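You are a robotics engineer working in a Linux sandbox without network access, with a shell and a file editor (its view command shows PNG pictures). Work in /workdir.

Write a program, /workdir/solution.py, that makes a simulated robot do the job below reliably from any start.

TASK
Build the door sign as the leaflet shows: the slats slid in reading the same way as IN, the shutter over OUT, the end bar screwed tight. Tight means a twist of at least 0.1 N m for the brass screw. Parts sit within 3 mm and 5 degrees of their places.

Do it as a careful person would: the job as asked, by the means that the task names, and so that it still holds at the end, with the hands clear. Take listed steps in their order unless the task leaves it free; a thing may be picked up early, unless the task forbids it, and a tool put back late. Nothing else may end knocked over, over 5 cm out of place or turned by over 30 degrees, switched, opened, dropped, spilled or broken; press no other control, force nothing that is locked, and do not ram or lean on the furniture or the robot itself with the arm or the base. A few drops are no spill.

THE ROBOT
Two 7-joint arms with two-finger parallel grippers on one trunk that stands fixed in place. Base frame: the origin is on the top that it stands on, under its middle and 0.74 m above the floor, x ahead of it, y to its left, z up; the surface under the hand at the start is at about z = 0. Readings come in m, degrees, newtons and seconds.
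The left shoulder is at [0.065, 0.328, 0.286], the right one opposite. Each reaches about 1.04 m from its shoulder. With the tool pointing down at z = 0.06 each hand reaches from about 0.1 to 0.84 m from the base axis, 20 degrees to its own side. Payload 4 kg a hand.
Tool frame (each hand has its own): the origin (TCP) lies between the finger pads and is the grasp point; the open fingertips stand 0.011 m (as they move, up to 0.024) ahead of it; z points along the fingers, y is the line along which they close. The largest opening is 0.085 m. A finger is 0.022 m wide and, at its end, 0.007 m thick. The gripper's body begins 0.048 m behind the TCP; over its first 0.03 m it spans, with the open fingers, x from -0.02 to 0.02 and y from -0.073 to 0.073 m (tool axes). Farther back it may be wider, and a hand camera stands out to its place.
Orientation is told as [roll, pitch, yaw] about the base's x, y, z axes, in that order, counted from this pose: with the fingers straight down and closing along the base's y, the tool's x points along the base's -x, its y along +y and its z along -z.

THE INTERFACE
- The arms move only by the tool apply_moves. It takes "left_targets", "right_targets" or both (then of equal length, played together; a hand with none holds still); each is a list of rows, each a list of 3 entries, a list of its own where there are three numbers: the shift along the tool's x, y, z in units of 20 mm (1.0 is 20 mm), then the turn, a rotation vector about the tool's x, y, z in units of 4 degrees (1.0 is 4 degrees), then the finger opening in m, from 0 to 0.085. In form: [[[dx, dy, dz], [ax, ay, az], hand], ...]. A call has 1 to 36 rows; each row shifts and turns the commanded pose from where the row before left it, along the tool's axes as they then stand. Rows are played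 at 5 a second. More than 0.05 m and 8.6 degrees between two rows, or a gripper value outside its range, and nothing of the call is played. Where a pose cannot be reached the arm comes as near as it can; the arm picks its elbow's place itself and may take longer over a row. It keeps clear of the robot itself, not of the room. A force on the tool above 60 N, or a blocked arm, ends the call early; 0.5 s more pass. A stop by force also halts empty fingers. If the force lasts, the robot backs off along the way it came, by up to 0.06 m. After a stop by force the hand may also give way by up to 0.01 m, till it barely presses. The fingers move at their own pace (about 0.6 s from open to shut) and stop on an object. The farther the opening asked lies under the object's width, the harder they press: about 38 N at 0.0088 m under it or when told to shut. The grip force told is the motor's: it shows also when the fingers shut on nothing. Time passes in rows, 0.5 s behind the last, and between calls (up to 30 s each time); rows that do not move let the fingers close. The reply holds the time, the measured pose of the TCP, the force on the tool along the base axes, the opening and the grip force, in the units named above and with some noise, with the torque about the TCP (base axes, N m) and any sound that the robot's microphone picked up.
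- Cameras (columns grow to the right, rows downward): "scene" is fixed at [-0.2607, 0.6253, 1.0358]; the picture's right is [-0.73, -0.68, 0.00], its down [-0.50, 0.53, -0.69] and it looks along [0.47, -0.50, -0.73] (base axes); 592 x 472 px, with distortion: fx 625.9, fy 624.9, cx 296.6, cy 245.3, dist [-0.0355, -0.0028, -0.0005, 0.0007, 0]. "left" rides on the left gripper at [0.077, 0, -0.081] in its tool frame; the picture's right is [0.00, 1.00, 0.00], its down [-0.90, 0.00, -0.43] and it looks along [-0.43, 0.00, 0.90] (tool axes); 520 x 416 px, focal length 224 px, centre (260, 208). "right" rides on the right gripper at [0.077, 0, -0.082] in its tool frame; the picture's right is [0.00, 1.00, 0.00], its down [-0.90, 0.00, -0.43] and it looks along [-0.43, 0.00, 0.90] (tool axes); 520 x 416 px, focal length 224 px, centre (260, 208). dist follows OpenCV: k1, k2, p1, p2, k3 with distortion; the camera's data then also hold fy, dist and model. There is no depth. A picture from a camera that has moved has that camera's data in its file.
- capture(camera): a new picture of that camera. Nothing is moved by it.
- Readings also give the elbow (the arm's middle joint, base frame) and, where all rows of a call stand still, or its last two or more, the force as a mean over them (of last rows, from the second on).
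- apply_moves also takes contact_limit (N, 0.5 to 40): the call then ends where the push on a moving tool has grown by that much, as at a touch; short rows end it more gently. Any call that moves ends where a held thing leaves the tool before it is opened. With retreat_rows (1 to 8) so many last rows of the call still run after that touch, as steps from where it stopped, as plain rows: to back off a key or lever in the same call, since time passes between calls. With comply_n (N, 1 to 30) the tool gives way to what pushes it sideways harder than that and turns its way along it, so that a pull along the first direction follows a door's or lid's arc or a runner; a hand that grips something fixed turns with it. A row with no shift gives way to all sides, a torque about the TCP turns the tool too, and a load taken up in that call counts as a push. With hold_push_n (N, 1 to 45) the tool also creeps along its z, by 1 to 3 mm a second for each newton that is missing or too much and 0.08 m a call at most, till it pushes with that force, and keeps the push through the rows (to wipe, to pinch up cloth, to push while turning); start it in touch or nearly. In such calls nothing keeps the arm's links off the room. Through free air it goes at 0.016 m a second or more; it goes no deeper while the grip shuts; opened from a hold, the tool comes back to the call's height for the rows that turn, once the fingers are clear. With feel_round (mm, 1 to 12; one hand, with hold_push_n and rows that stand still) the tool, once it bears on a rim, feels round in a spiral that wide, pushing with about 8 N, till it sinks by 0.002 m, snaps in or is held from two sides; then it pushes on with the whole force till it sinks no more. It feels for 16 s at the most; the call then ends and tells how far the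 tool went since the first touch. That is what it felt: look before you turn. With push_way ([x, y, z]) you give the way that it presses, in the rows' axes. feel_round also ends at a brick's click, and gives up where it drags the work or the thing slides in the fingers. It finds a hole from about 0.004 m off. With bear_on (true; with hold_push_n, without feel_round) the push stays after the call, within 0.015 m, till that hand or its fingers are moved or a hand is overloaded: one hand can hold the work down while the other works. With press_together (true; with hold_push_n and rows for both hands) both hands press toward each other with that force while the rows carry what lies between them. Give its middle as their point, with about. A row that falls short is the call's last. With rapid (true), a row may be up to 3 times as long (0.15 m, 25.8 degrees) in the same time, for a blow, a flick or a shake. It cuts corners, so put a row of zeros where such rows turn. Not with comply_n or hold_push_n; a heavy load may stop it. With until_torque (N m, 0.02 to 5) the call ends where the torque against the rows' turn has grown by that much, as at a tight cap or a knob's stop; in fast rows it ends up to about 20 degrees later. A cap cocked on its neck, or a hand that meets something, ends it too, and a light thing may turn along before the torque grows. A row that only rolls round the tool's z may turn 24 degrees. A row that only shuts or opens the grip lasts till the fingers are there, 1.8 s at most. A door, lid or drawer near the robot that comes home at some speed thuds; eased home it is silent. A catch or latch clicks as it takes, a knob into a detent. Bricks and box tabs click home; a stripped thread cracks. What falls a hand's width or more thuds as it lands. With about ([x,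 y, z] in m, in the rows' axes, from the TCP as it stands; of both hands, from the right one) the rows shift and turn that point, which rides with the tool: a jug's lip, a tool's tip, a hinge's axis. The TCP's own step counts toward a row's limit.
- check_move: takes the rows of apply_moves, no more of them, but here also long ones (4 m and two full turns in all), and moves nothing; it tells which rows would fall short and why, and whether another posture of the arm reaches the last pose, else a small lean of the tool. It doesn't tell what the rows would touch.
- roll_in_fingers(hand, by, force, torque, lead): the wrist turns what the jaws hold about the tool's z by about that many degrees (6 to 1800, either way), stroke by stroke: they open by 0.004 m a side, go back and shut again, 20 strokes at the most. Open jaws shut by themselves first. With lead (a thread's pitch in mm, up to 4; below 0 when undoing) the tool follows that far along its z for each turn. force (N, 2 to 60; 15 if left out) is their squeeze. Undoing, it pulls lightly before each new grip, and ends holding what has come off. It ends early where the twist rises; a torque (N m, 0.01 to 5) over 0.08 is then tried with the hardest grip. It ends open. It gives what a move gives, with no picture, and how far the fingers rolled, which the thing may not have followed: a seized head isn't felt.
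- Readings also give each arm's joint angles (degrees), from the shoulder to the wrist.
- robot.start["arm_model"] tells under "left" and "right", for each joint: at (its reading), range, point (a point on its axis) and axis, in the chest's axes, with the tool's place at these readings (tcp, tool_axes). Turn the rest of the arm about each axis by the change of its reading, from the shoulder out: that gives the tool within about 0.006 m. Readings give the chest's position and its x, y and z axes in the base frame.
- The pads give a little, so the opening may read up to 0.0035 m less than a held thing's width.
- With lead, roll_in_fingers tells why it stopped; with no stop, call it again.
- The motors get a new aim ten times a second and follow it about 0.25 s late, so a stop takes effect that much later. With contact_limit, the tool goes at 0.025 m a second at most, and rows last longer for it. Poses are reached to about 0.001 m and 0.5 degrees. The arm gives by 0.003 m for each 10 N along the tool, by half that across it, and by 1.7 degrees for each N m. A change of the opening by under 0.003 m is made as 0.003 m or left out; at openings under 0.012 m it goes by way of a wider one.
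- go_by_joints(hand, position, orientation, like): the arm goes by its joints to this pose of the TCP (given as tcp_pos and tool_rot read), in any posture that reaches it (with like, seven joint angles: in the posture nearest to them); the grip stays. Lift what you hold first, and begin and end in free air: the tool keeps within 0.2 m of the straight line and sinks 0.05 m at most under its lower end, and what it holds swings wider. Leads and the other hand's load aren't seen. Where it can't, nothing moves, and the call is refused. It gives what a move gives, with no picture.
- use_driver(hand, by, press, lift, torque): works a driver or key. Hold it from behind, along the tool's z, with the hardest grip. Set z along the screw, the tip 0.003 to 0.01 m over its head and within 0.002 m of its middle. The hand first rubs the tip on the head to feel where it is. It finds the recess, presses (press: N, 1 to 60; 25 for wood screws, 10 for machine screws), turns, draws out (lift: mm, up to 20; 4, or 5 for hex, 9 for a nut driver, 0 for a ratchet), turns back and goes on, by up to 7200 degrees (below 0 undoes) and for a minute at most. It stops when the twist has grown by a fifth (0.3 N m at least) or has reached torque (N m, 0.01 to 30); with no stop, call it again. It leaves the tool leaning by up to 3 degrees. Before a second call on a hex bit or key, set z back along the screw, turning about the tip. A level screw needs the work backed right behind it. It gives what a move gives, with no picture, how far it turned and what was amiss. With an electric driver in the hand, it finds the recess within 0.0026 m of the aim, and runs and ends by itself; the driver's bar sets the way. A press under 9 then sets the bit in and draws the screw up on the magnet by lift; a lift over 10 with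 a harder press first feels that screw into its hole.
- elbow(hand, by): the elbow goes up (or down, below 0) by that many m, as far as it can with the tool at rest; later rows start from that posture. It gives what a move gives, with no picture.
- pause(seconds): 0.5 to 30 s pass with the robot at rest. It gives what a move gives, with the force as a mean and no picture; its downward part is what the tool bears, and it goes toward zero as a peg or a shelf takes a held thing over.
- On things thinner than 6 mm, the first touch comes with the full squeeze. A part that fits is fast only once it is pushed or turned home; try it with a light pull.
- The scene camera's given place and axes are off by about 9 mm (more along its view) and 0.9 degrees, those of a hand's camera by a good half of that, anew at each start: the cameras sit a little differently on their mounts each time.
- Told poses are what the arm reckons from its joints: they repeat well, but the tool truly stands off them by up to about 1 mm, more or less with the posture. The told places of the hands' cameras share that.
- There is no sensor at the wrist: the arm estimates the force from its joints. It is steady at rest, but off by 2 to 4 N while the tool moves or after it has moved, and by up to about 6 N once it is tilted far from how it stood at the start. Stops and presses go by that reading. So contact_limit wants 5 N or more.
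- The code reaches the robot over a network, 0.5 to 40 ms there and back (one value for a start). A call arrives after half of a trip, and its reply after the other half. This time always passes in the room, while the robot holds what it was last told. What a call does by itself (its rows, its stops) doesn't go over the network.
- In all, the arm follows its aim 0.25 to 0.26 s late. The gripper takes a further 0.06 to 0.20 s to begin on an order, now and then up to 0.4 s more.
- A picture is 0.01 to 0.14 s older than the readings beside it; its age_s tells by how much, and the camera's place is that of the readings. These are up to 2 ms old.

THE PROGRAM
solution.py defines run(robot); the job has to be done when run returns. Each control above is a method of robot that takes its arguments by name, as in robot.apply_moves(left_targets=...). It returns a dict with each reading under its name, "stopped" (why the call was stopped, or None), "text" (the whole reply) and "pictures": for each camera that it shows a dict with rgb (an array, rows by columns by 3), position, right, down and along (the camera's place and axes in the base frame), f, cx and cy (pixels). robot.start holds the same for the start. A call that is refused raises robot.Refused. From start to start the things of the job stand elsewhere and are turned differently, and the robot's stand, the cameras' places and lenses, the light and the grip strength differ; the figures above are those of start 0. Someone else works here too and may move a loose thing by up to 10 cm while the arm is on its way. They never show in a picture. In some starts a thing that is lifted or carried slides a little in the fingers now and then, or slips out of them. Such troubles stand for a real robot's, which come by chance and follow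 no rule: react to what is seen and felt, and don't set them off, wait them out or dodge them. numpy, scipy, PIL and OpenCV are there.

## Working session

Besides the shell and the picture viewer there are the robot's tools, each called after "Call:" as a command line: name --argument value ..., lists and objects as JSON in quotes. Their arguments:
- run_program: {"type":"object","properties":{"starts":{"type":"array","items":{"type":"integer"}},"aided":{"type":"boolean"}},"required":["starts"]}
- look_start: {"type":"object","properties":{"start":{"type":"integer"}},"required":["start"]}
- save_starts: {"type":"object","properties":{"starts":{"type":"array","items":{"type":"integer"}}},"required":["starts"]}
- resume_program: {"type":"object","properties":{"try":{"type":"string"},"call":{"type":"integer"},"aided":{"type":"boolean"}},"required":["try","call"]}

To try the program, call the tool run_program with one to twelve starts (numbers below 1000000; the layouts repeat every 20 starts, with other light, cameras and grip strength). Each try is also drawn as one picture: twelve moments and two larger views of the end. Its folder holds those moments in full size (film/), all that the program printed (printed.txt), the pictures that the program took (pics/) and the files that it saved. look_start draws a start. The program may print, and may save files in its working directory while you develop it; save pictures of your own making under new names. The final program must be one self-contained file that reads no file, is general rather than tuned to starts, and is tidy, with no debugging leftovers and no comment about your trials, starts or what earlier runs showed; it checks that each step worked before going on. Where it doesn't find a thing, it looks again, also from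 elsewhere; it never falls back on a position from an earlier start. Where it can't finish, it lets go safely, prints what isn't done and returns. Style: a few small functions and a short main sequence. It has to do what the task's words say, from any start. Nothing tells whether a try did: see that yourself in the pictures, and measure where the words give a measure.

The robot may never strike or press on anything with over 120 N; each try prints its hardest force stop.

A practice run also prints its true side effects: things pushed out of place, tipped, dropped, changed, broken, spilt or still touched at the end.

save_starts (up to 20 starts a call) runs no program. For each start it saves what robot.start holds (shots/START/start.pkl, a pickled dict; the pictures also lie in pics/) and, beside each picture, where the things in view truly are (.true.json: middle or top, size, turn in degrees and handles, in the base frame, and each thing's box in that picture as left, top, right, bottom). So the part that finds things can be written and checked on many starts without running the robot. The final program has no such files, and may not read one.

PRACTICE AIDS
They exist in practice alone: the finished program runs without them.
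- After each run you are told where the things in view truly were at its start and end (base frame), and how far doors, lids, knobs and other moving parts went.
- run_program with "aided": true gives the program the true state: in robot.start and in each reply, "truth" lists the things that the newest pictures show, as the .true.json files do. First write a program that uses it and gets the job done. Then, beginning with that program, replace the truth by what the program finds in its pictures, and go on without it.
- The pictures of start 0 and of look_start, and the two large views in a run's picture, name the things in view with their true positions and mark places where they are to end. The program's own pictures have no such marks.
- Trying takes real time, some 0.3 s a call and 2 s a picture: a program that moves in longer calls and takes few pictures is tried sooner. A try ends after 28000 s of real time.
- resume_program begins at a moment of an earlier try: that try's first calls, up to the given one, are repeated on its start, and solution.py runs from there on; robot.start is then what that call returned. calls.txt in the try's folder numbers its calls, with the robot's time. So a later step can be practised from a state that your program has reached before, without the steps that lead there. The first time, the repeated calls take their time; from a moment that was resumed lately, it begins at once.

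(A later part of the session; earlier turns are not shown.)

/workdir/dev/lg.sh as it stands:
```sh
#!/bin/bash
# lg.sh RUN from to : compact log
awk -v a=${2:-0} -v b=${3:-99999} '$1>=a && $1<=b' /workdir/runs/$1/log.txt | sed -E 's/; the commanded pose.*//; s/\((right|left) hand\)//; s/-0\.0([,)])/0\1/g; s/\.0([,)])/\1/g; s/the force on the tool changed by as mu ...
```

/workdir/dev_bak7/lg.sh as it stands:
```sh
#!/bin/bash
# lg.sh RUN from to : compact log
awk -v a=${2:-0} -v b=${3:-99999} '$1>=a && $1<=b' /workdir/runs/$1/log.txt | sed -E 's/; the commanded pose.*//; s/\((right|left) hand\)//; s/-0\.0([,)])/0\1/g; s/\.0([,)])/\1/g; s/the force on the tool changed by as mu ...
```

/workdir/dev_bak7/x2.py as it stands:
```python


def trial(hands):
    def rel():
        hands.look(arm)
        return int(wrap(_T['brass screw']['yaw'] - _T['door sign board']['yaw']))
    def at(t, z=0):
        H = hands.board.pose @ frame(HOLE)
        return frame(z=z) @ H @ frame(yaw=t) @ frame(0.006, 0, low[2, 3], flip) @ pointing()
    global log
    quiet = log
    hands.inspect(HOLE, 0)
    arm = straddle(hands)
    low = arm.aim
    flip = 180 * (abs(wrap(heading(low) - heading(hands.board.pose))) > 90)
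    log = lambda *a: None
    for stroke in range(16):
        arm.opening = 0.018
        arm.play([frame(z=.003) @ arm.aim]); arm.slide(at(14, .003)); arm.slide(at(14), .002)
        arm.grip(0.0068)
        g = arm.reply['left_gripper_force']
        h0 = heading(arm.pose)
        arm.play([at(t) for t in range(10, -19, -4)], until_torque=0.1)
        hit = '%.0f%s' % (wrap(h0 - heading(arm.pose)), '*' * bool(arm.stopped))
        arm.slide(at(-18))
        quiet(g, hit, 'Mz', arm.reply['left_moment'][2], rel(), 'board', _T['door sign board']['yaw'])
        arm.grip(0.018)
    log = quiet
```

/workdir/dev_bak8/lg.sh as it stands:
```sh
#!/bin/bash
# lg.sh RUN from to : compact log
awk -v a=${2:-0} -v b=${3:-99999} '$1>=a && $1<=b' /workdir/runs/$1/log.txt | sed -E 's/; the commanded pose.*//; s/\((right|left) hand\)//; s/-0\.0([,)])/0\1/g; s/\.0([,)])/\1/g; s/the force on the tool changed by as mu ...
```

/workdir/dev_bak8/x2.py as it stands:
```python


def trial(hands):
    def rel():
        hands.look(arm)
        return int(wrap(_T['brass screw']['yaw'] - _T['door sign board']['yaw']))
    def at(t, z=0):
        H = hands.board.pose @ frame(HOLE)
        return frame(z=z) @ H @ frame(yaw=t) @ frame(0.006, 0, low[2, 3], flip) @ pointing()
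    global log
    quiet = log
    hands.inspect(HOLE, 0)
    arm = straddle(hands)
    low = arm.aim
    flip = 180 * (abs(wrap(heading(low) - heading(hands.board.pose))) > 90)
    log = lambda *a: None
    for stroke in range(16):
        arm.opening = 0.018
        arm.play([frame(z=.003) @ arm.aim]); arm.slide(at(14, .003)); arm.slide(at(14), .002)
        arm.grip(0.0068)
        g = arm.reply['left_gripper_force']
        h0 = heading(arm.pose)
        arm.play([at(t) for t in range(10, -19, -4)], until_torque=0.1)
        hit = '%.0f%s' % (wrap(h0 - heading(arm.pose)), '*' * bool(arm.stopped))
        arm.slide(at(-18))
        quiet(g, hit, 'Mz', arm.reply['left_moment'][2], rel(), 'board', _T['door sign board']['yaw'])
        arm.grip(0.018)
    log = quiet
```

```bash
cd /workdir; W=200 dev/lg.sh 051_start7 0 999 | head -150; cat dev/x2.py
```

```text
0 0 survey 
1 8 untangle L -> None left
2 16 untangle R -> None right
14 28 locate [6] board [0.3, 0.0] 0.85 0.15 OK (186.4,7.6,0,-114) true(-0.7,7.9,12,1) tilt0
20 44 calibrate L
32 67 posture left [34, 37, -57, 121, 44, 46, 75]
32 67 route [[0.16, 0, 0, 0, 0.0],False]
34 72 locate [v25] board [0.186, 0.008] 0.15 0.05 OK (186.9,10.3,0,-114) true(2,8.7,12,1) tilt0
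34 72 locate [v27] board [0.187, 0.01] 0.15 0.05 OK (189.6,0.8,0,-114) true(-5.6,2.3,12,1) tilt0
34 72 locate [v29] board [0.19, 0.001] 0.15 0.05 OK (191.8,10.9,0,-113.8) true(4.5,4.4,12,0.8) tilt0
34 72 locate [v32] board [0.192, 0.011] 0.15 0.05 OK (199.7,3,0,-114.1) true(0.5,-6,12,1.1) tilt0
34 72 locate [v34] board [0.2, 0.003] 0.15 0.05 OK (191.6,9.4,0,-114.1) true(3,4,12,1.1) tilt0
34 72 calibrate -> [5] [1.193, -4.578, -1.322, -5.871, 2.709, 10.05](193.4,5.4,0,-113.5) true(0.1,0.7,12,0.5) tilt0
34 72 calibrate R
44 98 posture right [25, 39, -56, 118, 45, 48, 76]
49 107 route [[0.16, 0, 0, 0, 0.0],False]
51 112 locate [v42] board [0.193, 0.005] 0.15 0.05 OK (192.6,6.1,0,-113.1) true(0.5,1.7,12,0.1) tilt0
51 112 locate [v44] board [0.193, 0.006] 0.15 0.05 OK (193.1,2.4,0,-113.1) true(-2.7,-0.2,12,0.1) tilt0
51 112 locate [v46] board [0.193, 0.002] 0.15 0.05 OK (193.6,3.3,0,-113.2) true(-1.7,-0.3,12,0.2) tilt0
51 112 locate [v49] board [0.194, 0.003] 0.15 0.05 OK (192.2,3.2,0,-113.1) true(-2.3,0.9,12,0.1) tilt0
51 112 locate [v51] board [0.192, 0.003] 0.15 0.05 OK (196.7,6.9,0,-113.1) true(2.8,-1.7,12,0.1) tilt0
51 112 calibrate -> [5] [1.593, -0.289, 4.296, 0.368, 7.172, -2.973](193.5,5,0,-113.4) true(-0.2,0.5,12,0.4) tilt0
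51 112 locate [16] name slat [0.193, 0.005] 0.55 0.1 OK (407.6,34.6,0,-92.2) true(-0.4,0.4,6,0.2) tilt0
51 112 locate [16] hours slat [0.193, 0.005] 0.55 0.1 OK (355.3,-51.7,0,-89.9) true(1.3,-0.3,6,-0.1) tilt0
51 112 locate [16] shutter [0.193, 0.005] 0.55 0.1 OK (462.4,-297.1,0,86.3) true(-1.8,-0.7,11,179.7) tilt0
51 112 locate [16] end bar [0.193, 0.005] 0.55 0.1 OK (158.5,-200.2,0,105) true(0.1,-0.5,8,0) tilt0
51 112 locate [16] screw [0.193, 0.005] 0.55 0.1 OK (329.4,-187.5,0,93.6) true(-1.5,-0.2,4,63.4) tilt82
51 112 locate [16] screwdriver [0.193, 0.005] 0.55 0.1 OK (230.9,214.8,0,157.1) true(0,-0.2,15,0.9) tilt0
51 112 clear_lane 
51 112 pick L board (0,0,38.7,0)
59 164 locate [v59] board [0.193, 0.005] 0.13 OK (193.5,5,0,-113.5) true(-0.2,0.4,12,0.5) tilt0
59 164 confirm v59 board OK s0.81 (193.5,5,0,-113.5) true(-0.2,0.4,12,0.5) tilt0
61 166 confirm v61 board OK s0.66 (193.3,5.4,0,-113.4) true(0.1,0.8,12,0.4) tilt0
64 170 confirm v64 board OK s0.88 (193.1,6.1,0,-113.5) true(1.1,0.4,12,-0.5) tilt0
64 170 close_on L board (0,0,38.7,0) OK w46.0 f40.7
64 170 pick OK 
69 179 follow [v69] OK s0.94 (201.4,22,0,-68.5) true(0.2,0.6,12,-0.5) tilt0
69 179 inspect 0 0 -> v69 
69 179 fetch end bar [[(70,0,51.9,-90)],[(70,0,51.9,90)]] 0.0103
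69 179 pick L end bar (0,0,36.2,180)
71 183 hole v71 [-2.939, 0.035]
71 183 hole v71 None
71 183 hole v71 None
71 183 locate [v71] end bar [0.159, -0.2] 0.13 OK (158.3,-200.7,0,104.9) true(0.5,-0.8,8,0.1) tilt0
71 183 hole v71 [-2.928, 0.022]
71 183 confirm v71 end bar OK s0.92 (158.3,-200.7,0,104.9) true(0.5,-0.8,8,0.1) tilt0
73 185 hole v73 [-3.382, 0.082]
73 185 confirm v73 end bar OK s0.92 (158.2,-200.4,0,104.9) true(0.1,-0.8,8,0.1) tilt0
76 188 hole v76 [-3.693, 0.091]
76 188 confirm v76 end bar OK s0.81 (157.7,-200.7,0,104.9) true(-0.4,-0.2,8,0.1) tilt0
76 188 close_on L end bar (0,0,36.2,180) OK w16.8 f40.9
76 188 pick OK 
76 188 carry L (234.3,-61.7,51.9,21.5)
78 193 carry OK 
79 193 confirm v79 board OK s0.81 (200.2,21.1,0,-68.8) true(-0.2,2,12,-0.2) tilt0
79 193 hole v79 [-0.137, 2.4]
79 193 steady L v79 OK [[0, 0.83], [8, 0.5], [-0.25, 0.9], [-7, 0.04], [-0.5, 0.97]] true(-0.2,0.2,8.3,-0.4) tilt 0
79 193 fetch -> [L,(70,0,15.7,-90)] 
79 193 hole v76 [0.015, 0.366]
79 193 HOLE True (70,0,15.7,-90)
79 193 topple L end bar (70,0,15.7,-90)
82 198 find end bar
92 210 follow [v86,v89,v92] OK s0.74 (201.5,22.4,0,-68.6) true(0.5,0.4,12,-0.4) tilt0
92 210 locate [v86,v89,v92] end bar [0.207, -0.115] 0.25 0.22 True OK (214.8,-136.6,0,19.7) true(0.1,-0.4,8,0.3) tilt180
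92 210 fetch end bar [[(70,0,51.9,-90)],[(70,0,51.9,90)]] 0.0103
92 210 pick L end bar (0,0,36.2,0)
94 215 hole v94 [2.772, 0.196]
94 215 hole v94 None
94 215 hole v94 None
94 215 locate [v94] end bar [0.215, -0.137] 0.13 OK (215.2,-136.9,0,19.8) true(-0.2,0,8,0.2) tilt180
94 215 hole v94 [2.687, 0.19]
94 215 confirm v94 end bar OK s0.92 (215.2,-136.9,0,19.8) true(-0.2,0,8,0.2) tilt180
96 217 hole v96 [3.652, 0.143]
96 217 confirm v96 end bar OK s0.90 (215.7,-136.8,0,19.8) true(-0.7,0,8,0.2) tilt180
99 220 hole v99 [-0.784, -0.03]
99 220 confirm v99 end bar OK s0.69 (215.5,-136.5,0,19.6) true(-0.7,-0.3,8,0.4) tilt180
99 220 close_on L end bar (0,0,36.2,0) OK w16.8 f40.9
99 220 pick OK 
99 220 carry L (234.4,-61.4,51.9,21.4)
101 223 carry OK 
102 223 confirm v102 board OK s0.84 (200.1,21,0,-68.8) true(-0.3,2.1,12,-0.2) tilt0
102 223 hole v102 [-0.225, 2.346]
102 223 steady L v102 OK [[-0.5, 0.95], [-6, 0.43], [-0.75, 0.95], [-8, 0.02], [-0.75, 0.9]] true(-0.4,0.1,7.1,0.4) tilt 178
102 223 fetch -> [L,(70,0,15.7,90)] 
102 223 hole v99 [0.015, -0.175]
102 223 HOLE True (70,0,15.7,90)
102 223 topple L end bar (70,0,15.7,90)
103 224 ! l wanted (202.5,-104.4,63,21.2) at (230.6,-64.4,62.3,21.5) w0.0 stopped in row 1 : the held thing left the tool
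105 229 find end bar
116 242 follow [v110,v113,v116] OK s0.73 (201.4,22.3,0,-68.5) true(0.5,0.5,12,-0.5) tilt0
116 242 locate [v110,v113,v116] end bar [0.207, -0.115] 0.25 0.22 True OK (236.7,-60.3,30.1,13) true(-1.8,-0.3,-6.1,0) tilt180
116 242 fetch end bar [[(70,0,51.9,-90)],[(70,0,51.9,90)]] 0.0103
116 242 shift end bar [800] -> [0.03682,L,(0,0,33.2,0),(141.4,-157.7,0,-30)] 
116 242 pick L end bar (0,0,33.2,0)
118 247 hole v118 [-2.78, 0.008]
118 247 confirm v118 end bar OK s0.84 (240.6,-59.6,30.1,13) true(-5.7,-0.2,-6.1,0) tilt180
120 248 hole v120 [0.062, 0.081]
120 248 confirm v120 end bar OK s0.76 (243.7,-59.1,30.1,13) true(-8.9,0.1,-6.1,0) tilt180
123 252 close_on L end bar (0,0,33.2,0) NO w30.8 f0.1
124 253 find end bar
133 264 follow [v127,v130,v133] OK s0.83 (201.4,22,0,-68.6) true(0.2,0.6,12,-0.4) tilt0
133 264 locate [v127,v130,v133] end bar [0.244, -0.059] 0.25 0.22 True OK (236.5,-60.6,19.7,12.9) true(-1.6,0,4.3,0.1) tilt180
133 264 pick NO 
133 264 shift end bar [800] -> [0.0368,L,(0,0,33.2,0),(141.4,-158,0,-30)] 
133 264 pick L end bar (0,0,33.2,0)
135 269 hole v135 [-4.014, 0.331]
135 269 confirm v135 end bar OK s0.85 (236.6,-60.4,19.7,13) true(-1.7,-0.2,4.3,0) tilt180
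137 270 hole v137 [-2.915, 0.068]
137 270 confirm v137 end bar OK s0.86 (237.6,-60.5,19.7,13) true(-2.7,0.1,4.3,0) tilt180
140 273 hole v140 [-2.596, -0.053]
140 273 confirm v140 end bar OK s0.70 (238.2,-60.5,19.7,13.1) true(-3.3,0.3,4.3,-0.1) tilt180
140 273 close_on L end bar (0,0,33.2,0) OK w16.8 f40.5
140 273 pick OK 
140 273 lay L (141.4,-158,0,-30)
140 273 carry L (141.1,-157.9,32.9,-30)
141 275 ! l wanted (237.8,-60.5,79.1,13) at (238.3,-60.1,78.4,13.2) w0.0 stopped in row 5 : the held thing left the tool
142 276 find end bar
152 288 follow [v146,v149,v152] OK s0.81 (201.4,22,0,-68.6) true(0.2,0.6,12,-0.4) tilt0
152 288 locate [v146,v149,v152] end bar [0.238, -0.06] 0.25 0.22 True OK (237.5,-46.8,31.2,10.5 p3) true(-7.5,-3,-5.8,10.5 p-3) tilt105
152 288 carry NO 
152 288 shift end bar [800] -> [0.03678,L,(0,0,33.2,0),(141.4,-158,0,-30)] 
152 288 pick L end bar (0,0,33.2,0)
154 292 hole v154 None
154 292 confirm v154 end bar OK s0.64 (240.4,-46.4,31.3,10.5 p3) true(-10.4,-2.8,-5.8,10.5 p-3) tilt105
156 293 hole v156 None
156 293 confirm v156 end bar OK s0.41 (239.8,-46,31.3,10.5 p3) true(-9.9,-3.3,-5.8,10.5 p-3) tilt105
159 297 close_on L end bar (0,0,33.2,0) NO w30.8 f0.0
160 298 find end bar
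169 309 follow [v163,v166,v169] OK s0.87 (201.4,22.1,0,-68.6) true(0.3,0.6,12,-0.4) tilt0
169 309 locate [v163,v166,v169] end bar [0.24, -0.046] 0.25 0.22 True OK (232.8,-47.9,20,9.7) true(-2.4,-2.8,4.9,11.3) tilt105
169 309 pick NO 
169 309 shift end bar [800] -> [0.03677,L,(0,0,33.2,0),(141.4,-157.9,0,-30)] 
169 309 pick L end bar (0,0,33.2,0)
171 314 hole v171 None
171 314 confirm v171 end bar OK s0.84 (236.8,-47.5,19.9,10.6) true(-6.4,-2.4,4.9,10.4) tilt105
173 315 hole v173 None
173 315 confirm v173 end bar OK s0.49 (238.3,-46.7,19.9,10.4) true(-8.1,-2.9,4.9,10.6) tilt105
176 318 hole v176 None
176 318 confirm v176 end bar NO s0.37 (238.3,-46.4,19.9,10.5) true(-7.9,-2.2,5,10.5) tilt106
176 318 close_on L end bar (0,0,33.2,0) OK w16.8 f40.9
176 318 pick OK 
176 318 lay L (141.4,-157.9,0,-30)
176 318 carry L (141.9,-158.3,32.9,-30)
178 322 carry OK 
180 325 settled [1.754, 0.255, -0.727] [69, 44, -18, 95, 19, 44, -66]
181 326 touch l [1.2, 0.1, 7.3] tip 16.3 w16.8
183 329 pick L end bar (0,0,36.2,0)
186 330 hole v186 None
186 330 hole v186 None
186 330 hole v186 None


def run(robot):
    for t in robot.start.get('truth') or (): _T[t['name']] = t
    hands = Hands(_Robot(robot))
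    _, name, hours, shutter, bar, screw, driver = hands.things
    try:
        hands.survey(); hands.clear_lane()
        ways = [[frame(HOLE, 0, FACE - 0.0003, 90) @ grip] for grip in bar.grips]
        for k in range(3):
            arm, place = hands.fetch(bar, ways, POCKET_FLOOR)
            log('HOLE', dark_spot(arm.reference, arm.reference.tool @ arm.held @ frame(z=bar.top)) is not None, _p(place))
            topple(hands, arm, bar, place)
        for slat in (name, hours):
            # lay it on its face with the same swing
            up, down = slat.postures
            slat.assume(up._replace(grips=[frame(z=0) @ g for g in down.grips])); slat.face_down = False
            hands.turn_over(slat)
            log('FLIPPED', _err(slat))
            for k in range(4):
                if slat.face_down: hands.turn_over(slat)
            log('BACK', _err(slat))
    except Exception: log(traceback.format_exc())
    hands.withdraw()
```

```bash
cd /workdir; wc dev/p*_*.py; cat dev/p1_arm.py
```

```text
  247  1342 11103 dev/p1_arm.py
  326  2490 19722 dev/p2_see.py
  105   942  7287 dev/p3_bench.py
  369  2317 19839 dev/p4_hands.py
  280  1566 13217 dev/p5_job.py
 1327  8657 71168 total
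from collections import namedtuple
from contextlib import suppress
from itertools import product

import cv2
import numpy as np
from scipy.optimize import least_squares
from scipy.spatial.transform import Rotation

UPPER_ARM, FOREARM, HAND, SHOULDER_Z = 0.4208, 0.3143, 0.310, 0.286

# The board's frame: x runs as the words read, from the closed end to the mouth; z = 0 is the bench.
TRACK, CLOSED_END, MOUTH, HOLE = 0.03575, -0.0993, 0.060, 0.070
POCKET_FLOOR, FACE, BAR_TOP = 0.0103, 0.016, 0.026
# The screwdriver is worked to and fro by so many degrees each way.
SWING = 48


class Unfinished(Exception):
    """The job cannot go on."""


def frame(x=0.0, y=0.0, z=0.0, yaw=0.0):
    """A level pose as a 4 x 4 matrix."""
    c, s = np.cos(np.radians(yaw)), np.sin(np.radians(yaw))
    return np.array([[c, -s, 0, x], [s, c, 0, y], [0, 0, 1, z], [0, 0, 0, 1.0]])


def pitch(angle):
    """A turn about y that dips the x axis."""
    c, s = np.cos(np.radians(angle)), np.sin(np.radians(angle))
    return np.array([[c, 0, s, 0], [0, 1, 0, 0], [-s, 0, c, 0], [0, 0, 0, 1.0]])


def pointing(lean=0.0):
    """The tool pointing down with its camera on the +x side, the fingers leaning that way."""
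    return pitch(-lean) @ np.diag([1.0, -1.0, -1.0, 1.0])


def moved(pose, points):
    """The points carried by a pose, or by each of a stack of poses."""
    return np.asarray(points) @ pose[..., :3, :3].swapaxes(-1, -2) + (pose[:, None, :3, 3] if pose.ndim > 2 else pose[:3, 3])


def wrap(angle):
    return (angle + 180) % 360 - 180


def bearing(vector):
    return np.degrees(np.arctan2(vector[1], vector[0]))


def heading(pose):
    return bearing(pose[:2, 0])


def footprint(pose):
    """The level pose on the bench under a pose."""
    return frame(*pose[:2, 3], 0, heading(pose))


def alike(one, other):
    return np.linalg.norm((one - other)[:2, 3]) < 0.015 and one[:2, 0] @ other[:2, 0] > 0.93


def line(start, goal, pace):
    """Poses in a straight line up to the goal, at most `pace` metres apart and with turns that fit into a row."""
    shift = (goal - start)[:3, 3]
    turn = Rotation.from_matrix(start[:3, :3].T @ goal[:3, :3]).as_rotvec()
    count = int(max(np.linalg.norm(shift) / pace, np.linalg.norm(turn) / min(4 * pace, 0.145))) + 1
    poses = [frame(*start[:3, 3] + shift * step / count) for step in range(1, count + 1)]
    for step, pose in enumerate(poses, 1):
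        pose[:3, :3] = start[:3, :3] @ Rotation.from_rotvec(turn * step / count).as_matrix()
    return poses


def fingertip(opening):
    """How far the fingertips stand ahead of the TCP."""
    return 0.0106 + 0.057 * (np.sqrt(1 - (0.65 - (0.085 - opening) / 0.114) ** 2) - 0.76)


class Arm:
    def __init__(self, robot, side):
        self.robot, self.side = robot, side
        self.sign = 1 if side == "left" else -1
        self.base = np.array(robot.start["arm_model"][side]["point"][0][:2])
        self.note(robot.start)
        self.aim, self.opening = self.pose, 0.085
        camera = robot.start["pictures"][side]
        self.lever = np.array([camera["right"], camera["down"], camera["along"]]) @ (camera["position"] - self.pose[:3, 3])
        self.mount = np.zeros(6)
        self.parked, self.adrift, self.knocks = False, False, 0
        self.load = self.held = self.reference = None

    def note(self, reply):
        self.reply, self.stopped = reply, reply["stopped"]
        self.width = reply[self.side + "_grip_width"]
        self.pose = frame(*reply[self.side + "_tcp_pos"])
        turn = Rotation.from_euler("xyz", reply[self.side + "_tool_rot"], degrees=True)
        self.pose[:3, :3] = turn.as_matrix() @ np.diag([-1.0, 1.0, -1.0])

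    def joints(self, pose):
        """Joint angles that reach the pose with the elbow straight up, or None."""
        span = moved(pose, [0, 0, -HAND]) - [*self.base, SHOULDER_Z]
        length = np.linalg.norm(span)
        if not 0.245 < length < 0.725:
            return None
        elbow = np.arccos((length**2 - UPPER_ARM**2 - FOREARM**2) / (2 * UPPER_ARM * FOREARM))
        shoulder = np.arccos(span[2] / length) - np.arcsin(FOREARM * np.sin(elbow) / length)
        swing = np.arctan2(span[1], span[0])
        wrist = Rotation.from_euler("ZY", [swing, shoulder + elbow]).as_matrix().T @ pose[:3, :3]
        roll, bend = np.arctan2(wrist[1, 2], wrist[0, 2]), np.arccos(np.clip(wrist[2, 2], -1, 1))
        twist = np.arctan2(-wrist[2, 1], wrist[2, 0])
        return np.degrees([swing, shoulder, 0, elbow, roll, bend, twist]) * [-self.sign, 1, 1, 1, self.sign, 1, self.sign]

    def strain(self, *poses):
        """0 where the arm reaches all poses at ease, more towards its limits, inf beyond them."""
        worst = 0.0
        for pose in poses:
            q = self.joints(pose)
            if q is None or not 2 < q[5] < 112 or abs(q[4]) > 95 or abs(q[6]) > 168:
                return np.inf
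            off_post = np.linalg.norm(np.linspace(self.base, moved(pose, [0, 0, -HAND])[:2], 20), axis=1).min()
            worst = max(worst, (abs(q[6]) - 115) / 30, (q[3] - 130) / 20, (35 - q[3]) / 20, (0.09 - off_post) * 60)
        return worst

    def play(self, poses, **options):
        """Moves through the poses; tells whether the hand got to the last one."""
        rows = []
        for goal in poses:
            for pose in line(self.aim, goal, 0.048):
                step = np.linalg.inv(self.aim) @ pose
                turn = Rotation.from_matrix(step[:3, :3]).as_rotvec(degrees=True)
                rows.append([(step[:3, 3] / 0.02).tolist(), (turn / 4).tolist(), self.opening])
                self.aim = pose
        for first in range(0, len(rows), 36):
            self.note(self.robot.apply_moves(**{self.side + "_targets": rows[first:first + 36]}, **options))
            if self.stopped:
                break
        if not self.stopped and np.linalg.norm((self.aim - self.pose)[:3, 3]) > 0.002:
            self.note(self.robot.apply_moves(**{self.side + "_targets": [[[0, 0, 0], [0, 0, 0], self.opening]] * 5}))
            self.adrift |= np.linalg.norm((self.aim - self.pose)[:3, 3]) > 0.002
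        miss = np.linalg.inv(self.aim) @ self.pose
        arrived = np.linalg.norm(miss[:3, 3]) < 0.005 and np.trace(miss[:3, :3]) > 2.997
        if self.stopped or not arrived:
            self.aim, self.adrift = self.pose.copy(), True
        if "row's line" in str(self.stopped):
            self.aim[:3, :3] = poses[-1][:3, :3]
        if "passed its limit" in str(self.stopped):
            self.knocks += 1
            if self.knocks > 1:
                raise Unfinished("something unseen is in the " + self.side + " arm's way")
        return arrived and not self.stopped

    def slide(self, goal, pace=0.03, **options):
        """Goes in a straight line, by at most `pace` metres a row."""
        return self.play(line(self.aim, goal, pace) + [goal], **options)

    def polar(self, pose):
        """Radius, azimuth, height, twist and lean of a tool pose, as seen from the arm's base."""
        out = pose[:2, 3] - self.base
        lean = np.degrees(np.arcsin(pose[2, 0]))
        return np.array([np.linalg.norm(out), bearing(out), pose[2, 3], wrap(heading(pose) - bearing(out)), lean])

    def at(self, radius, azimuth, height, twist, lean=0.0):
        return frame(*self.base, height, azimuth) @ frame(radius, yaw=twist) @ pointing(lean)

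    def sweep(self, goal, pace, bow=np.zeros(5)):
        """Poses that swing round the base to the goal, so that the wrist never has to pass its stop."""
        start, end = self.polar(self.aim), self.polar(goal)
        most = abs(end - start) + 4 * abs(bow)
        length = np.linalg.norm([most[0], np.radians(most[1]) * max(start[0], end[0]), most[2]])
        turn = np.hypot(abs((end - start)[[1, 3]].sum()) + 4 * abs(bow[[1, 3]].sum()), most[4])
        shares = np.linspace(0, 1, int(max(length / pace, turn / 7.5)) + 2)[1:]
        return np.array([self.at(*start + (end - start) * t + 4 * t * (1 - t) * bow) for t in shares])

    def travel(self, goal, bow=np.zeros(5)):
        return self.play([*self.sweep(goal, 0.04, bow), goal])

    def grip(self, opening):
        self.opening = opening
        return self.play([self.aim])

    def release(self):
        self.grip(self.load.width + 0.011)
        self.load = None

    def squared(self, pose, grip):
        """Where a thing that lay at the pose is once the fingers have centred it and turned it square."""
        square = frame(yaw=heading(self.pose) - heading(pose @ grip)) @ pose
        square[:3, 3] = pose[:3, 3]
        return square @ frame(0, square[:3, 1] @ (self.pose - square)[:3, 3])

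    def lowest(self, tool):
        """How high the lowest point of the load is with the tool at this pose."""
        return moved(tool @ self.held, self.load.corners)[:, 2].min()

    def lifted(self, tool, height):
        return frame(z=height - self.lowest(tool)) @ tool

    def tool_for(self, pose):
        """Where the tool has to be for its load to be at the pose."""
        return pose @ np.linalg.inv(self.held)

    def rise(self, height):
        if self.aim[2, 3] < height - 0.005:
            self.slide(frame(z=height - self.aim[2, 3]) @ self.aim, 0.02)

    def jump(self, goal, joints):
        """Goes by the joints, after which the pose that later rows start from is known exactly."""
        angles = Rotation.from_matrix(goal[:3, :3] @ np.diag([-1.0, 1.0, -1.0])).as_euler("xyz", degrees=True)
        self.note(self.robot.go_by_joints(hand=self.side, position=goal[:3, 3].tolist(), orientation=angles.tolist(), like=list(joints)))
        self.aim, self.adrift = goal, False

    def anchor(self):
        """Makes the commanded pose known again after a stop, and brings the elbow back up if it has strayed."""
        joints = self.reply[self.side + "_joint angles"]
        with suppress(self.robot.Refused):
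            if abs(wrap(joints[2])) > 65 or joints[5] < -5:
                self.rise(0.22)
                self.untangle()
            elif self.adrift:
                self.jump(self.pose, joints)

    def untangle(self):
        """Goes to a posture with the elbow up, above the same part of the bench."""
        radius, azimuth = self.polar(self.aim)[:2]
        goal = self.at(min(radius, 0.42), azimuth, 0.33, 0)
        self.jump(goal, self.joints(goal).tolist())

    def park(self):
        """Folds the arm close to its base and swings it aside."""
        if not self.parked:
            azimuth = self.polar(self.aim)[1]
            self.rise(0.12)
            self.anchor()
            self.travel(self.at(0.28, azimuth, 0.22, 90 * self.sign))
            self.travel(self.at(0.175, azimuth, 0.22, 90 * self.sign))
            self.travel(self.at(0.175, 90 * self.sign, 0.22, 90 * self.sign))
            self.parked = True

    def unpark(self, goal):
        if self.parked:
            azimuth = self.polar(goal)[1]
            self.travel(self.at(0.175, azimuth, 0.22, 90 * self.sign))
            self.travel(self.at(0.28, azimuth, 0.22, 90 * self.sign))
            self.parked, self.adrift = False, True
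```

```bash
cd /workdir; cat dev/p4_hands.py
```

```text
class Hands:
    """Finding, picking up, carrying and putting down the things of the job."""

    SURVEY = 0.33

    def __init__(self, robot):
        self.robot, self.things = robot, things()
        self.board = self.things[0]
        self.arms = [Arm(robot, "left"), Arm(robot, "right")]
        self.bench = None

    def look(self, arm):
        return View(arm, self.robot.capture(camera=arm.side)["pictures"][arm.side])

    def reach(self, arm, goal, opening=0.085):
        """Takes the empty hand to the goal, the other arm out of the way."""
        for other in self.arms:
            if other is not arm:
                other.park()
        arm.unpark(goal)
        arm.rise(0.1 if arm.adrift else min(goal[2, 3], 0.1))
        arm.anchor()
        arm.opening = opening
        return arm.travel(goal, self.bench.route(arm, goal)[0]) if self.bench else arm.travel(goal)

    def easiest(self, poses, thing=None):
        """The arm and the tool pose that are least awkward, and how awkward they are."""
        options = [(arm, pose, self.bench.effort(arm, pose, thing or self.board)) for arm in self.arms for pose in poses]
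        return min(options, key=lambda option: option[2] + 1.2 * option[0].parked)

    def plausible(self, thing, pose, level):
        """Whether a thing can be there: away from the leaflet's drawings and, if raised, resting on something."""
        rim = moved(pose, thing.rim()[None])
        if self.bench is None or thing is self.board:
            return True
        return self.bench.headroom(rim).min() > 0 and (not level or (pose[2, 3] > 0.003 and self.bench.room(rim, thing).min() < 0.005))

    def locate(self, views, thing, centre, radius, least=0.3, fallen=False):
        """Updates the thing's pose from the pictures; tells whether it was there. A fallen one may rest in any way."""
        others = [other for other in self.things if other is not thing and other.pose is not None]
        fits = [(least, None, thing.posture)]
        for posture, level in product(thing.postures, (0.0, FACE)) if fallen else [(thing.posture, 0.0)]:
            thing.assume(posture)
            taken = [moved(other.pose, other.solids[1] if level and other is self.board else other.box(0.004))
                     for other in others if not (level and thing.text)]
            for score, rough in search(views, thing, centre, radius, level, taken)[:3]:
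                for turned in (rough, rough @ frame(0.022, yaw=180)) if thing.top < 0.005 else (rough,):
                    if score > least and self.plausible(thing, turned, 0.0):
                        pose, share = fit(views, thing, turned, level > 0)
                        fits.append((score * share * self.plausible(thing, pose, level), pose, posture))
        _, pose, posture = max(fits, key=lambda option: option[0])
        thing.assume(posture)
        if pose is not None:
            turn = 0 if thing.pose is None else wrap(heading(thing.pose) - heading(pose))
            thing.pose = pose @ frame(yaw=round(turn / thing.symmetry) * thing.symmetry)
        return pose is not None

    def confirm(self, view, thing):
        """Refines the thing's pose where it still lies about as expected."""
        pose, share = fit([view], thing, thing.pose)
        if share > thing.least:
            thing.pose = pose
        return share > thing.least

    def look_round(self, arm, radius, azimuth, height):
        views = []
        for twist in (0, 60, 120):
            pose = arm.at(radius, azimuth, height, twist * arm.sign)
            if self.bench is None or self.bench.effort(arm, pose, self.board) < 2 and self.reach(arm, pose):
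                arm.travel(pose)
                views.append(self.look(arm))
        return views

    def survey(self):
        """Finds the board and the parts, and maps the bench."""
        for arm in self.arms:
            arm.untangle()
        views = [view for arm in self.arms for view in self.look_round(arm, *arm.polar(arm.aim)[:2], self.SURVEY)]
        spare = [(arm, azimuth * arm.sign) for azimuth in (-55, -10) for arm in self.arms]
        while not self.locate(views, self.board, np.array([0.3, 0.0]), 0.85, 0.15):
            if not spare:
                raise Unfinished("the board is not to be found")
            arm, azimuth = spare.pop(0)
            self.reach(arm, arm.at(0.3, azimuth, self.SURVEY, 0))
            views += self.look_round(arm, 0.3, azimuth, self.SURVEY)
        self.bench = Bench(views, self.things, self.arms)
        for arm in self.arms:
            arm.park()
        self.arms = [arm for arm in self.arms if arm.polar(self.board.pose)[0] < 0.85]
        views = [view for view in views if view.arm in self.arms] + [view for arm in self.arms for view in self.calibrate(arm)]
        for thing in self.things[1:]:
            if not self.locate(views, thing, self.board.pose[:2, 3], 0.55, 0.1):
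                self.find(thing)
        self.bench = Bench(views, self.things, self.arms)

    def calibrate(self, arm):
        """Learns how the camera sits on the hand from views of the board."""
        for _ in range(3):
            radius, azimuth = arm.polar(self.board.pose)[:2]
            radius, views = np.clip(radius, 0.28, 0.64), []
            for aside, height, twist in ((0.13, 0.22, 0), (0.03, 0.1, 120), (0, 0.08, 0), (-0.03, 0.1, -120), (-0.13, 0.22, 0)):
                poses = [arm.at(radius, azimuth + np.degrees(aside / radius) * arm.sign, height, t) for t in range(-120, 121, 20)]
                self.reach(arm, min(poses, key=lambda pose: self.bench.effort(arm, pose, self.board) + abs(arm.polar(pose)[3] - twist) / 100))
                views.append(self.look(arm))
            guesses = [self.board.pose for view in views if self.locate([view], self.board, self.board.pose[:2, 3], 0.15, 0.05)]
            if len(guesses) == len(views):
                pose, share = refine(views, self.board, guesses[2], guesses=guesses)
                if share > 0.65:
                    self.board.pose = pose
                    return views
                arm.mount = np.zeros(6)
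        raise Unfinished("the " + arm.side + " camera does not agree with the board")

    def find(self, thing):
        """Searches the bench from several places, beginning where the thing was last."""
        last = (self.board if thing.pose is None else thing).pose[:2, 3]
        spots = sorted((last + (x, y) for x in np.arange(-0.4, 0.5, 0.1) for y in np.arange(-0.4, 0.5, 0.1)), key=lambda s: np.linalg.norm(s - last))
        seen = []
        for spot in spots:
            if any(np.linalg.norm(spot - other) < 0.03 + 0.5 * np.linalg.norm(spot - last) for other in seen):
                continue
            arm, pose, effort = self.easiest([frame(*spot, 0.2, yaw) @ pointing() for yaw in range(0, 360, 45)], thing)
            views = self.look_round(arm, *arm.polar(pose)[:3]) if effort < 2 else []
            if views:
                seen.append(spot)
                if thing is not self.board:
                    self.follow(views)
                if self.locate(views, thing, spot, 0.25, 0.22, thing is not self.board):
                    return
        raise Unfinished("the " + thing.name + " is not to be found")

    def approach(self, arm, thing, grip):
        """Looks at the thing from above the grip; False if it is not where it was, with its pose brought up to date."""
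        expected = thing.pose
        if self.reach(arm, frame(z=0.085) @ expected @ grip, 0.06):
            view = self.look(arm)
            if (thing.raised or self.locate([view], thing, expected[:2, 3], 0.13)) and self.confirm(view, thing):
                return alike(thing.pose, expected)
        self.find(thing)
        return False

    def pick(self, arm, thing, grip):
        if self.approach(arm, thing, grip) and not self.close_on(arm, thing, grip):
            arm.rise(0.1)
            self.find(thing)
        return arm.load is thing

    def close_on(self, arm, thing, grip):
        arm.opening = thing.width + 0.014
        arm.slide(frame(z=0.028) @ thing.pose @ grip)
        if not (self.confirm(self.look(arm), thing) and (arm.slide(thing.pose @ grip, 0.005, contact_limit=8) or thing.raised)):
            return False
        if arm.stopped:
            arm.slide(frame(z=0.001) @ arm.aim)
        arm.grip(0.0)
        if abs(arm.width - thing.width + 0.0005) > (0.008 if thing.raised else 0.0025):
            arm.grip(thing.width + 0.014)
            return False
        arm.reference, thing.pose = self.look(arm), arm.squared(thing.pose, grip)
        self.confirm(arm.reference, thing)
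        arm.load, arm.held = thing, np.linalg.inv(arm.pose) @ arm.squared(thing.pose, grip)
        thing.home = thing.pose if thing.home is None else thing.home
        return True

    def carry(self, arm, goal):
        """Takes the load gently to where the tool is over its goal; False if it was dropped or did not get there."""
        radius, *rest = arm.polar(goal)
        over, thing = arm.at(np.clip(radius, 0.25, 0.71), *rest), arm.load
        bow, high = self.bench.route(arm, arm.lifted(over, 0.03))
        height = max(0.038 if high else 0.026, arm.lowest(arm.aim), 0.01 + thing.raised * moved(thing.pose, thing.corners)[:, 2].max())
        if arm.slide(arm.lifted(arm.aim, height), 0.008):
            arm.play([arm.lifted(pose, height) for pose in [*arm.sweep(over, 0.025, bow), over]])
        return not self.dropped(arm) and np.linalg.norm((arm.pose - over)[:2]) < 0.1 and np.linalg.norm((arm.pose - over)[:2, 3]) < 0.03

    def dropped(self, arm):
        thing = arm.load
        if arm.width > thing.width - 0.003 and "left the tool" not in str(arm.stopped):
            return False
        thing.pose = frame(*arm.pose[:2, 3], 0, heading(thing.pose))
        arm.rise(0.1)
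        arm.load = None
        self.find(thing)
        return True

    def steady(self, arm, view):
        """Whether the load sits in the fingers as it did when it was gripped."""
        if arm.load.name == "screwdriver":
            return True
        if arm.load.name == "screw":
            return abs(screw_length(view) - screw_length(arm.reference)) < 0.0019
        shifted = [abs(shift) > 0.9 for shift, match in creep(arm.reference, view, arm.load, arm.held) if match > 0.8]
        return sum(shifted) < min(2, len(shifted))

    def lay(self, arm, spot):
        """Carries the load to a spot on the bench and sets it down."""
        goal = arm.tool_for(spot)
        if self.carry(arm, goal):
            if arm.slide(frame(z=0.022) @ goal, 0.02):
                arm.slide(frame(z=0.0003) @ goal, 0.005, contact_limit=6)
            if not self.dropped(arm):
                arm.load.pose = spot
                arm.release()
                arm.rise(arm.aim[2, 3] + 0.07)

    def put_aside(self, arm, wanted=None):
        """Lays down what the hand still holds on the free spot nearest to it, or to the one wanted."""
        thing = arm.load
        if thing:
            thing.pose = footprint(arm.pose @ arm.held if wanted is None else wanted)
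            spots = [wanted] * (wanted is not None) + self.bench.spots(thing)[:800]
            self.lay(arm, min(spots, key=lambda spot: max(self.bench.effort(arm, arm.tool_for(spot), thing), 0.5)))
        if arm.load:
            raise Unfinished("the " + thing.name + " cannot be laid down")

    def plan(self, thing, pose, ends):
        """The least awkward way to take the thing from the pose to one of the ends: effort, arm, grip, goal."""
        takes = {arm: [(self.bench.effort(arm, pose @ grip, thing), arm.polar(pose @ grip)[3], grip) for grip in thing.grips] for arm in self.arms}
        options = [(take + effort + abs(twist - last_twist) / 1000 + 0.2 * arm.parked, arm, grip, goal)
                   for effort, arm, last_twist, goal in ends for take, twist, grip in takes[arm]]
        return min(options, key=lambda option: option[0])

    def shift(self, thing, spots, onward=lambda spot: 0.0):
        """The least awkward way to lay the thing on one of the spots and to go on from there: effort, arm, grip, spot."""
        takes = [(self.bench.effort(arm, thing.pose @ grip, thing) + 0.2 * arm.parked + 5 * abs(grip[0, 3]), arm, grip)
                 for arm in self.arms for grip in thing.spare_grips]
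        best = (np.inf, None, None, None)
        for spot in spots:
            rest = onward(spot)
            for take, arm, grip in takes:
                if take + rest < best[0] - 0.3:
                    effort = take + rest + self.bench.effort(arm, spot @ grip, thing)
                    best = (effort, arm, grip, spot) if effort < best[0] - 0.3 else best
            if best[0] < 0.7 + min(take[0] for take in takes):
                break
        return best

    def take(self, thing, ways):
        """Picks the thing up so that the tool can go one of the ways, or else lays it where that is easier.

        Returns the arm, where the tool starts on that way, and where the thing then is.
        """
        ends = [(max(self.bench.effort(arm, pose, thing) for pose in way), arm, arm.polar(way[0])[3], way[0]) for arm in self.arms for way in ways]
        least = {arm: min(end[0] for end in ends if end[1] is arm) for arm in self.arms}
        ends = [end for end in ends if end[0] <= least[end[1]] + 0.5]
        effort, arm, grip, goal = self.plan(thing, thing.pose, ends)
        effort = np.inf if thing.raised else effort
        detour = self.shift(thing, self.bench.spots(thing)[:800], lambda spot: self.plan(thing, spot, ends)[0]) if effort > 2 else (np.inf,)
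        if min(effort, detour[0]) > 6:
            raise Unfinished("there is no good hold on the " + thing.name)
        if detour[0] + 1 < effort:
            _, arm, grip, spot = detour
            if self.pick(arm, thing, grip):
                self.lay(arm, spot)
                self.put_aside(arm)
        else:
            self.pick(arm, thing, grip)
        return arm, goal, goal @ np.linalg.inv(grip)

    def turn_over(self, slat):
        """Swings a slat that lies on its face over its end, and lets it sink onto its back."""
        over = frame(slat.low[0], 0, 0.002) @ pitch(120) @ frame(slat.low[0], 0, -slat.top) @ slat.grips[0]
        arm, goal, _ = self.take(slat, [[spot @ over] for spot in self.bench.spots(slat)[:150]])
        if arm.load and self.carry(arm, goal):
            arm.slide(goal, 0.005, contact_limit=10)
            arm.release()
            slat.pose = goal @ np.linalg.inv(over)
            self.find(slat)
        self.put_aside(arm)

    def fetch(self, thing, ways, hole_level=None):
        """Brings the thing near the start of one of the tool's ways, given in the board's frame; returns the arm and the thing's place."""
        for _ in range(24):
            if thing.face_down:
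                self.turn_over(thing)
                continue
            arm, goal, place = self.take(thing, self.board.pose @ np.array(ways))
            place = np.linalg.inv(self.board.pose) @ place
            if arm.load and self.carry(arm, self.hover(goal, thing)):
                view = self.look(arm)
                if not self.sight(view, hole_level):
                    self.locate([view], self.board, self.board.pose[:2, 3], 0.13, 0.15)
                    self.put_aside(arm)
                    self.inspect(HOLE, 0)
                    self.clear_lane()
                elif self.steady(arm, view):
                    return arm, place
            self.put_aside(arm)
        raise Unfinished("the " + thing.name + " could not be brought to the board")

    def hover(self, goal, thing):
        """A tool pose short of the goal from which the camera sees the board past the load."""
        pose = frame(*self.board.pose[:2, 0] * 0.02) @ goal
        return footprint(pose) @ frame(-0.02) @ pointing() if thing.name == "screw" else pose

    def sight(self, view, hole_level):
        """Whether the board is about where it was; its pose is refined by its outline and, at a given level, its hole."""
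        before, there = self.board.pose, self.confirm(view, self.board)
        for pose in (self.board.pose, before) if hole_level else ():
            hole = dark_spot(view, pose @ frame(HOLE, 0, hole_level))
            if hole is not None and (there or refine([view], self.board, before)[1] > 0.3):
                self.board.pose = hole @ frame(-HOLE, 0, -hole_level)
                return True
        return there

    def inspect(self, x, y):
        """Looks straight down on a point of the board and brings the board's pose up to date."""
        for _ in range(3):
            before = self.board.pose
            arm, pose, _ = self.easiest([before @ frame(x, y, 0.125, yaw) @ frame(-0.077) @ pointing() for yaw in (180, 135, 225, 90, 270, 45, 315, 0)])
            self.reach(arm, pose)
            view = self.look(arm)
            if not self.follow([view]):
                self.find(self.board)
            if np.linalg.norm(moved(before, [x, y, 0]) - moved(self.board.pose, [x, y, 0])) < 0.02:
                return view
        raise Unfinished("the board keeps moving")

    def follow(self, views):
        """Follows the board where it has been pushed along or turned a little."""
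        starts = [frame(shift) for shift in (0, -0.008, -0.016, -0.024, -0.032)] + [frame(HOLE, yaw=turn) @ frame(-HOLE) for turn in (-6, -12, -18)]
        pose, share = max((refine(views, self.board, self.board.pose @ start) for start in starts), key=lambda fit: fit[1])
        if share > 0.55:
            self.board.pose = pose
        return share > 0.55

    def feel(self, highest):
        """The height of what lies at the board's hole, felt with the shut fingers."""
        arm, pose, _ = self.easiest([self.board.pose @ frame(HOLE, 0, fingertip(0), yaw) @ pointing() for yaw in (90, -90)])
        self.reach(arm, frame(z=0.05) @ pose, 0.0)
        arm.slide(frame(z=highest + 0.003) @ pose, 0.015)
        arm.slide(frame(z=BAR_TOP - 0.004) @ pose, 0.002, contact_limit=6)
        height = arm.pose[2, 3] - fingertip(0)
        arm.rise(0.07)
        return height

    def clear_lane(self):
        """Drags the board by its inner rails where there is no room or reach to slide the slats in."""
        board = self.board
        for _ in range(0 if any(thing.fitted for thing in self.things) else 6):
            moves, costs = self.bench.board_moves(self.arms)
            if any(cost < costs[0] + 0.06 and abs(move).max() < 1e-6 for move, cost in zip(moves, costs)):
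                return
            for move in moves[:100]:
                path = [board.pose @ frame(*move * share) for share in np.linspace(0, 1, int(max(np.hypot(*move[:2]) / 0.01, abs(move[3]) / 3)) + 2)]
                options = [(max(self.bench.effort(arm, pose @ grip, board) for pose in path) + 5 * abs(grip[0, 3]), arm, grip)
                           for arm in self.arms for grip in board.grips]
                effort, arm, grip = min(options, key=lambda option: option[0])
                if effort < 2:
                    break
            else:
                return
            if self.pick(arm, board, grip):
                arm.play([arm.tool_for(pose) for pose in path[1:] + path[-1:]])
                board.pose = footprint(arm.pose @ arm.held)
                arm.release()
                self.inspect(0, 0)
                if np.linalg.norm((board.pose - path[-1])[:2, 3]) < 0.008:
                    return

    def withdraw(self):
        """Lays down whatever is held and takes the arms clear of the work."""
        for arm in self.arms:
            try:
                self.put_aside(arm)
                arm.park()
            except (Unfinished, self.robot.Refused) as reason:
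                print(f"The {arm.side} arm stays where it is: {reason}.")
```

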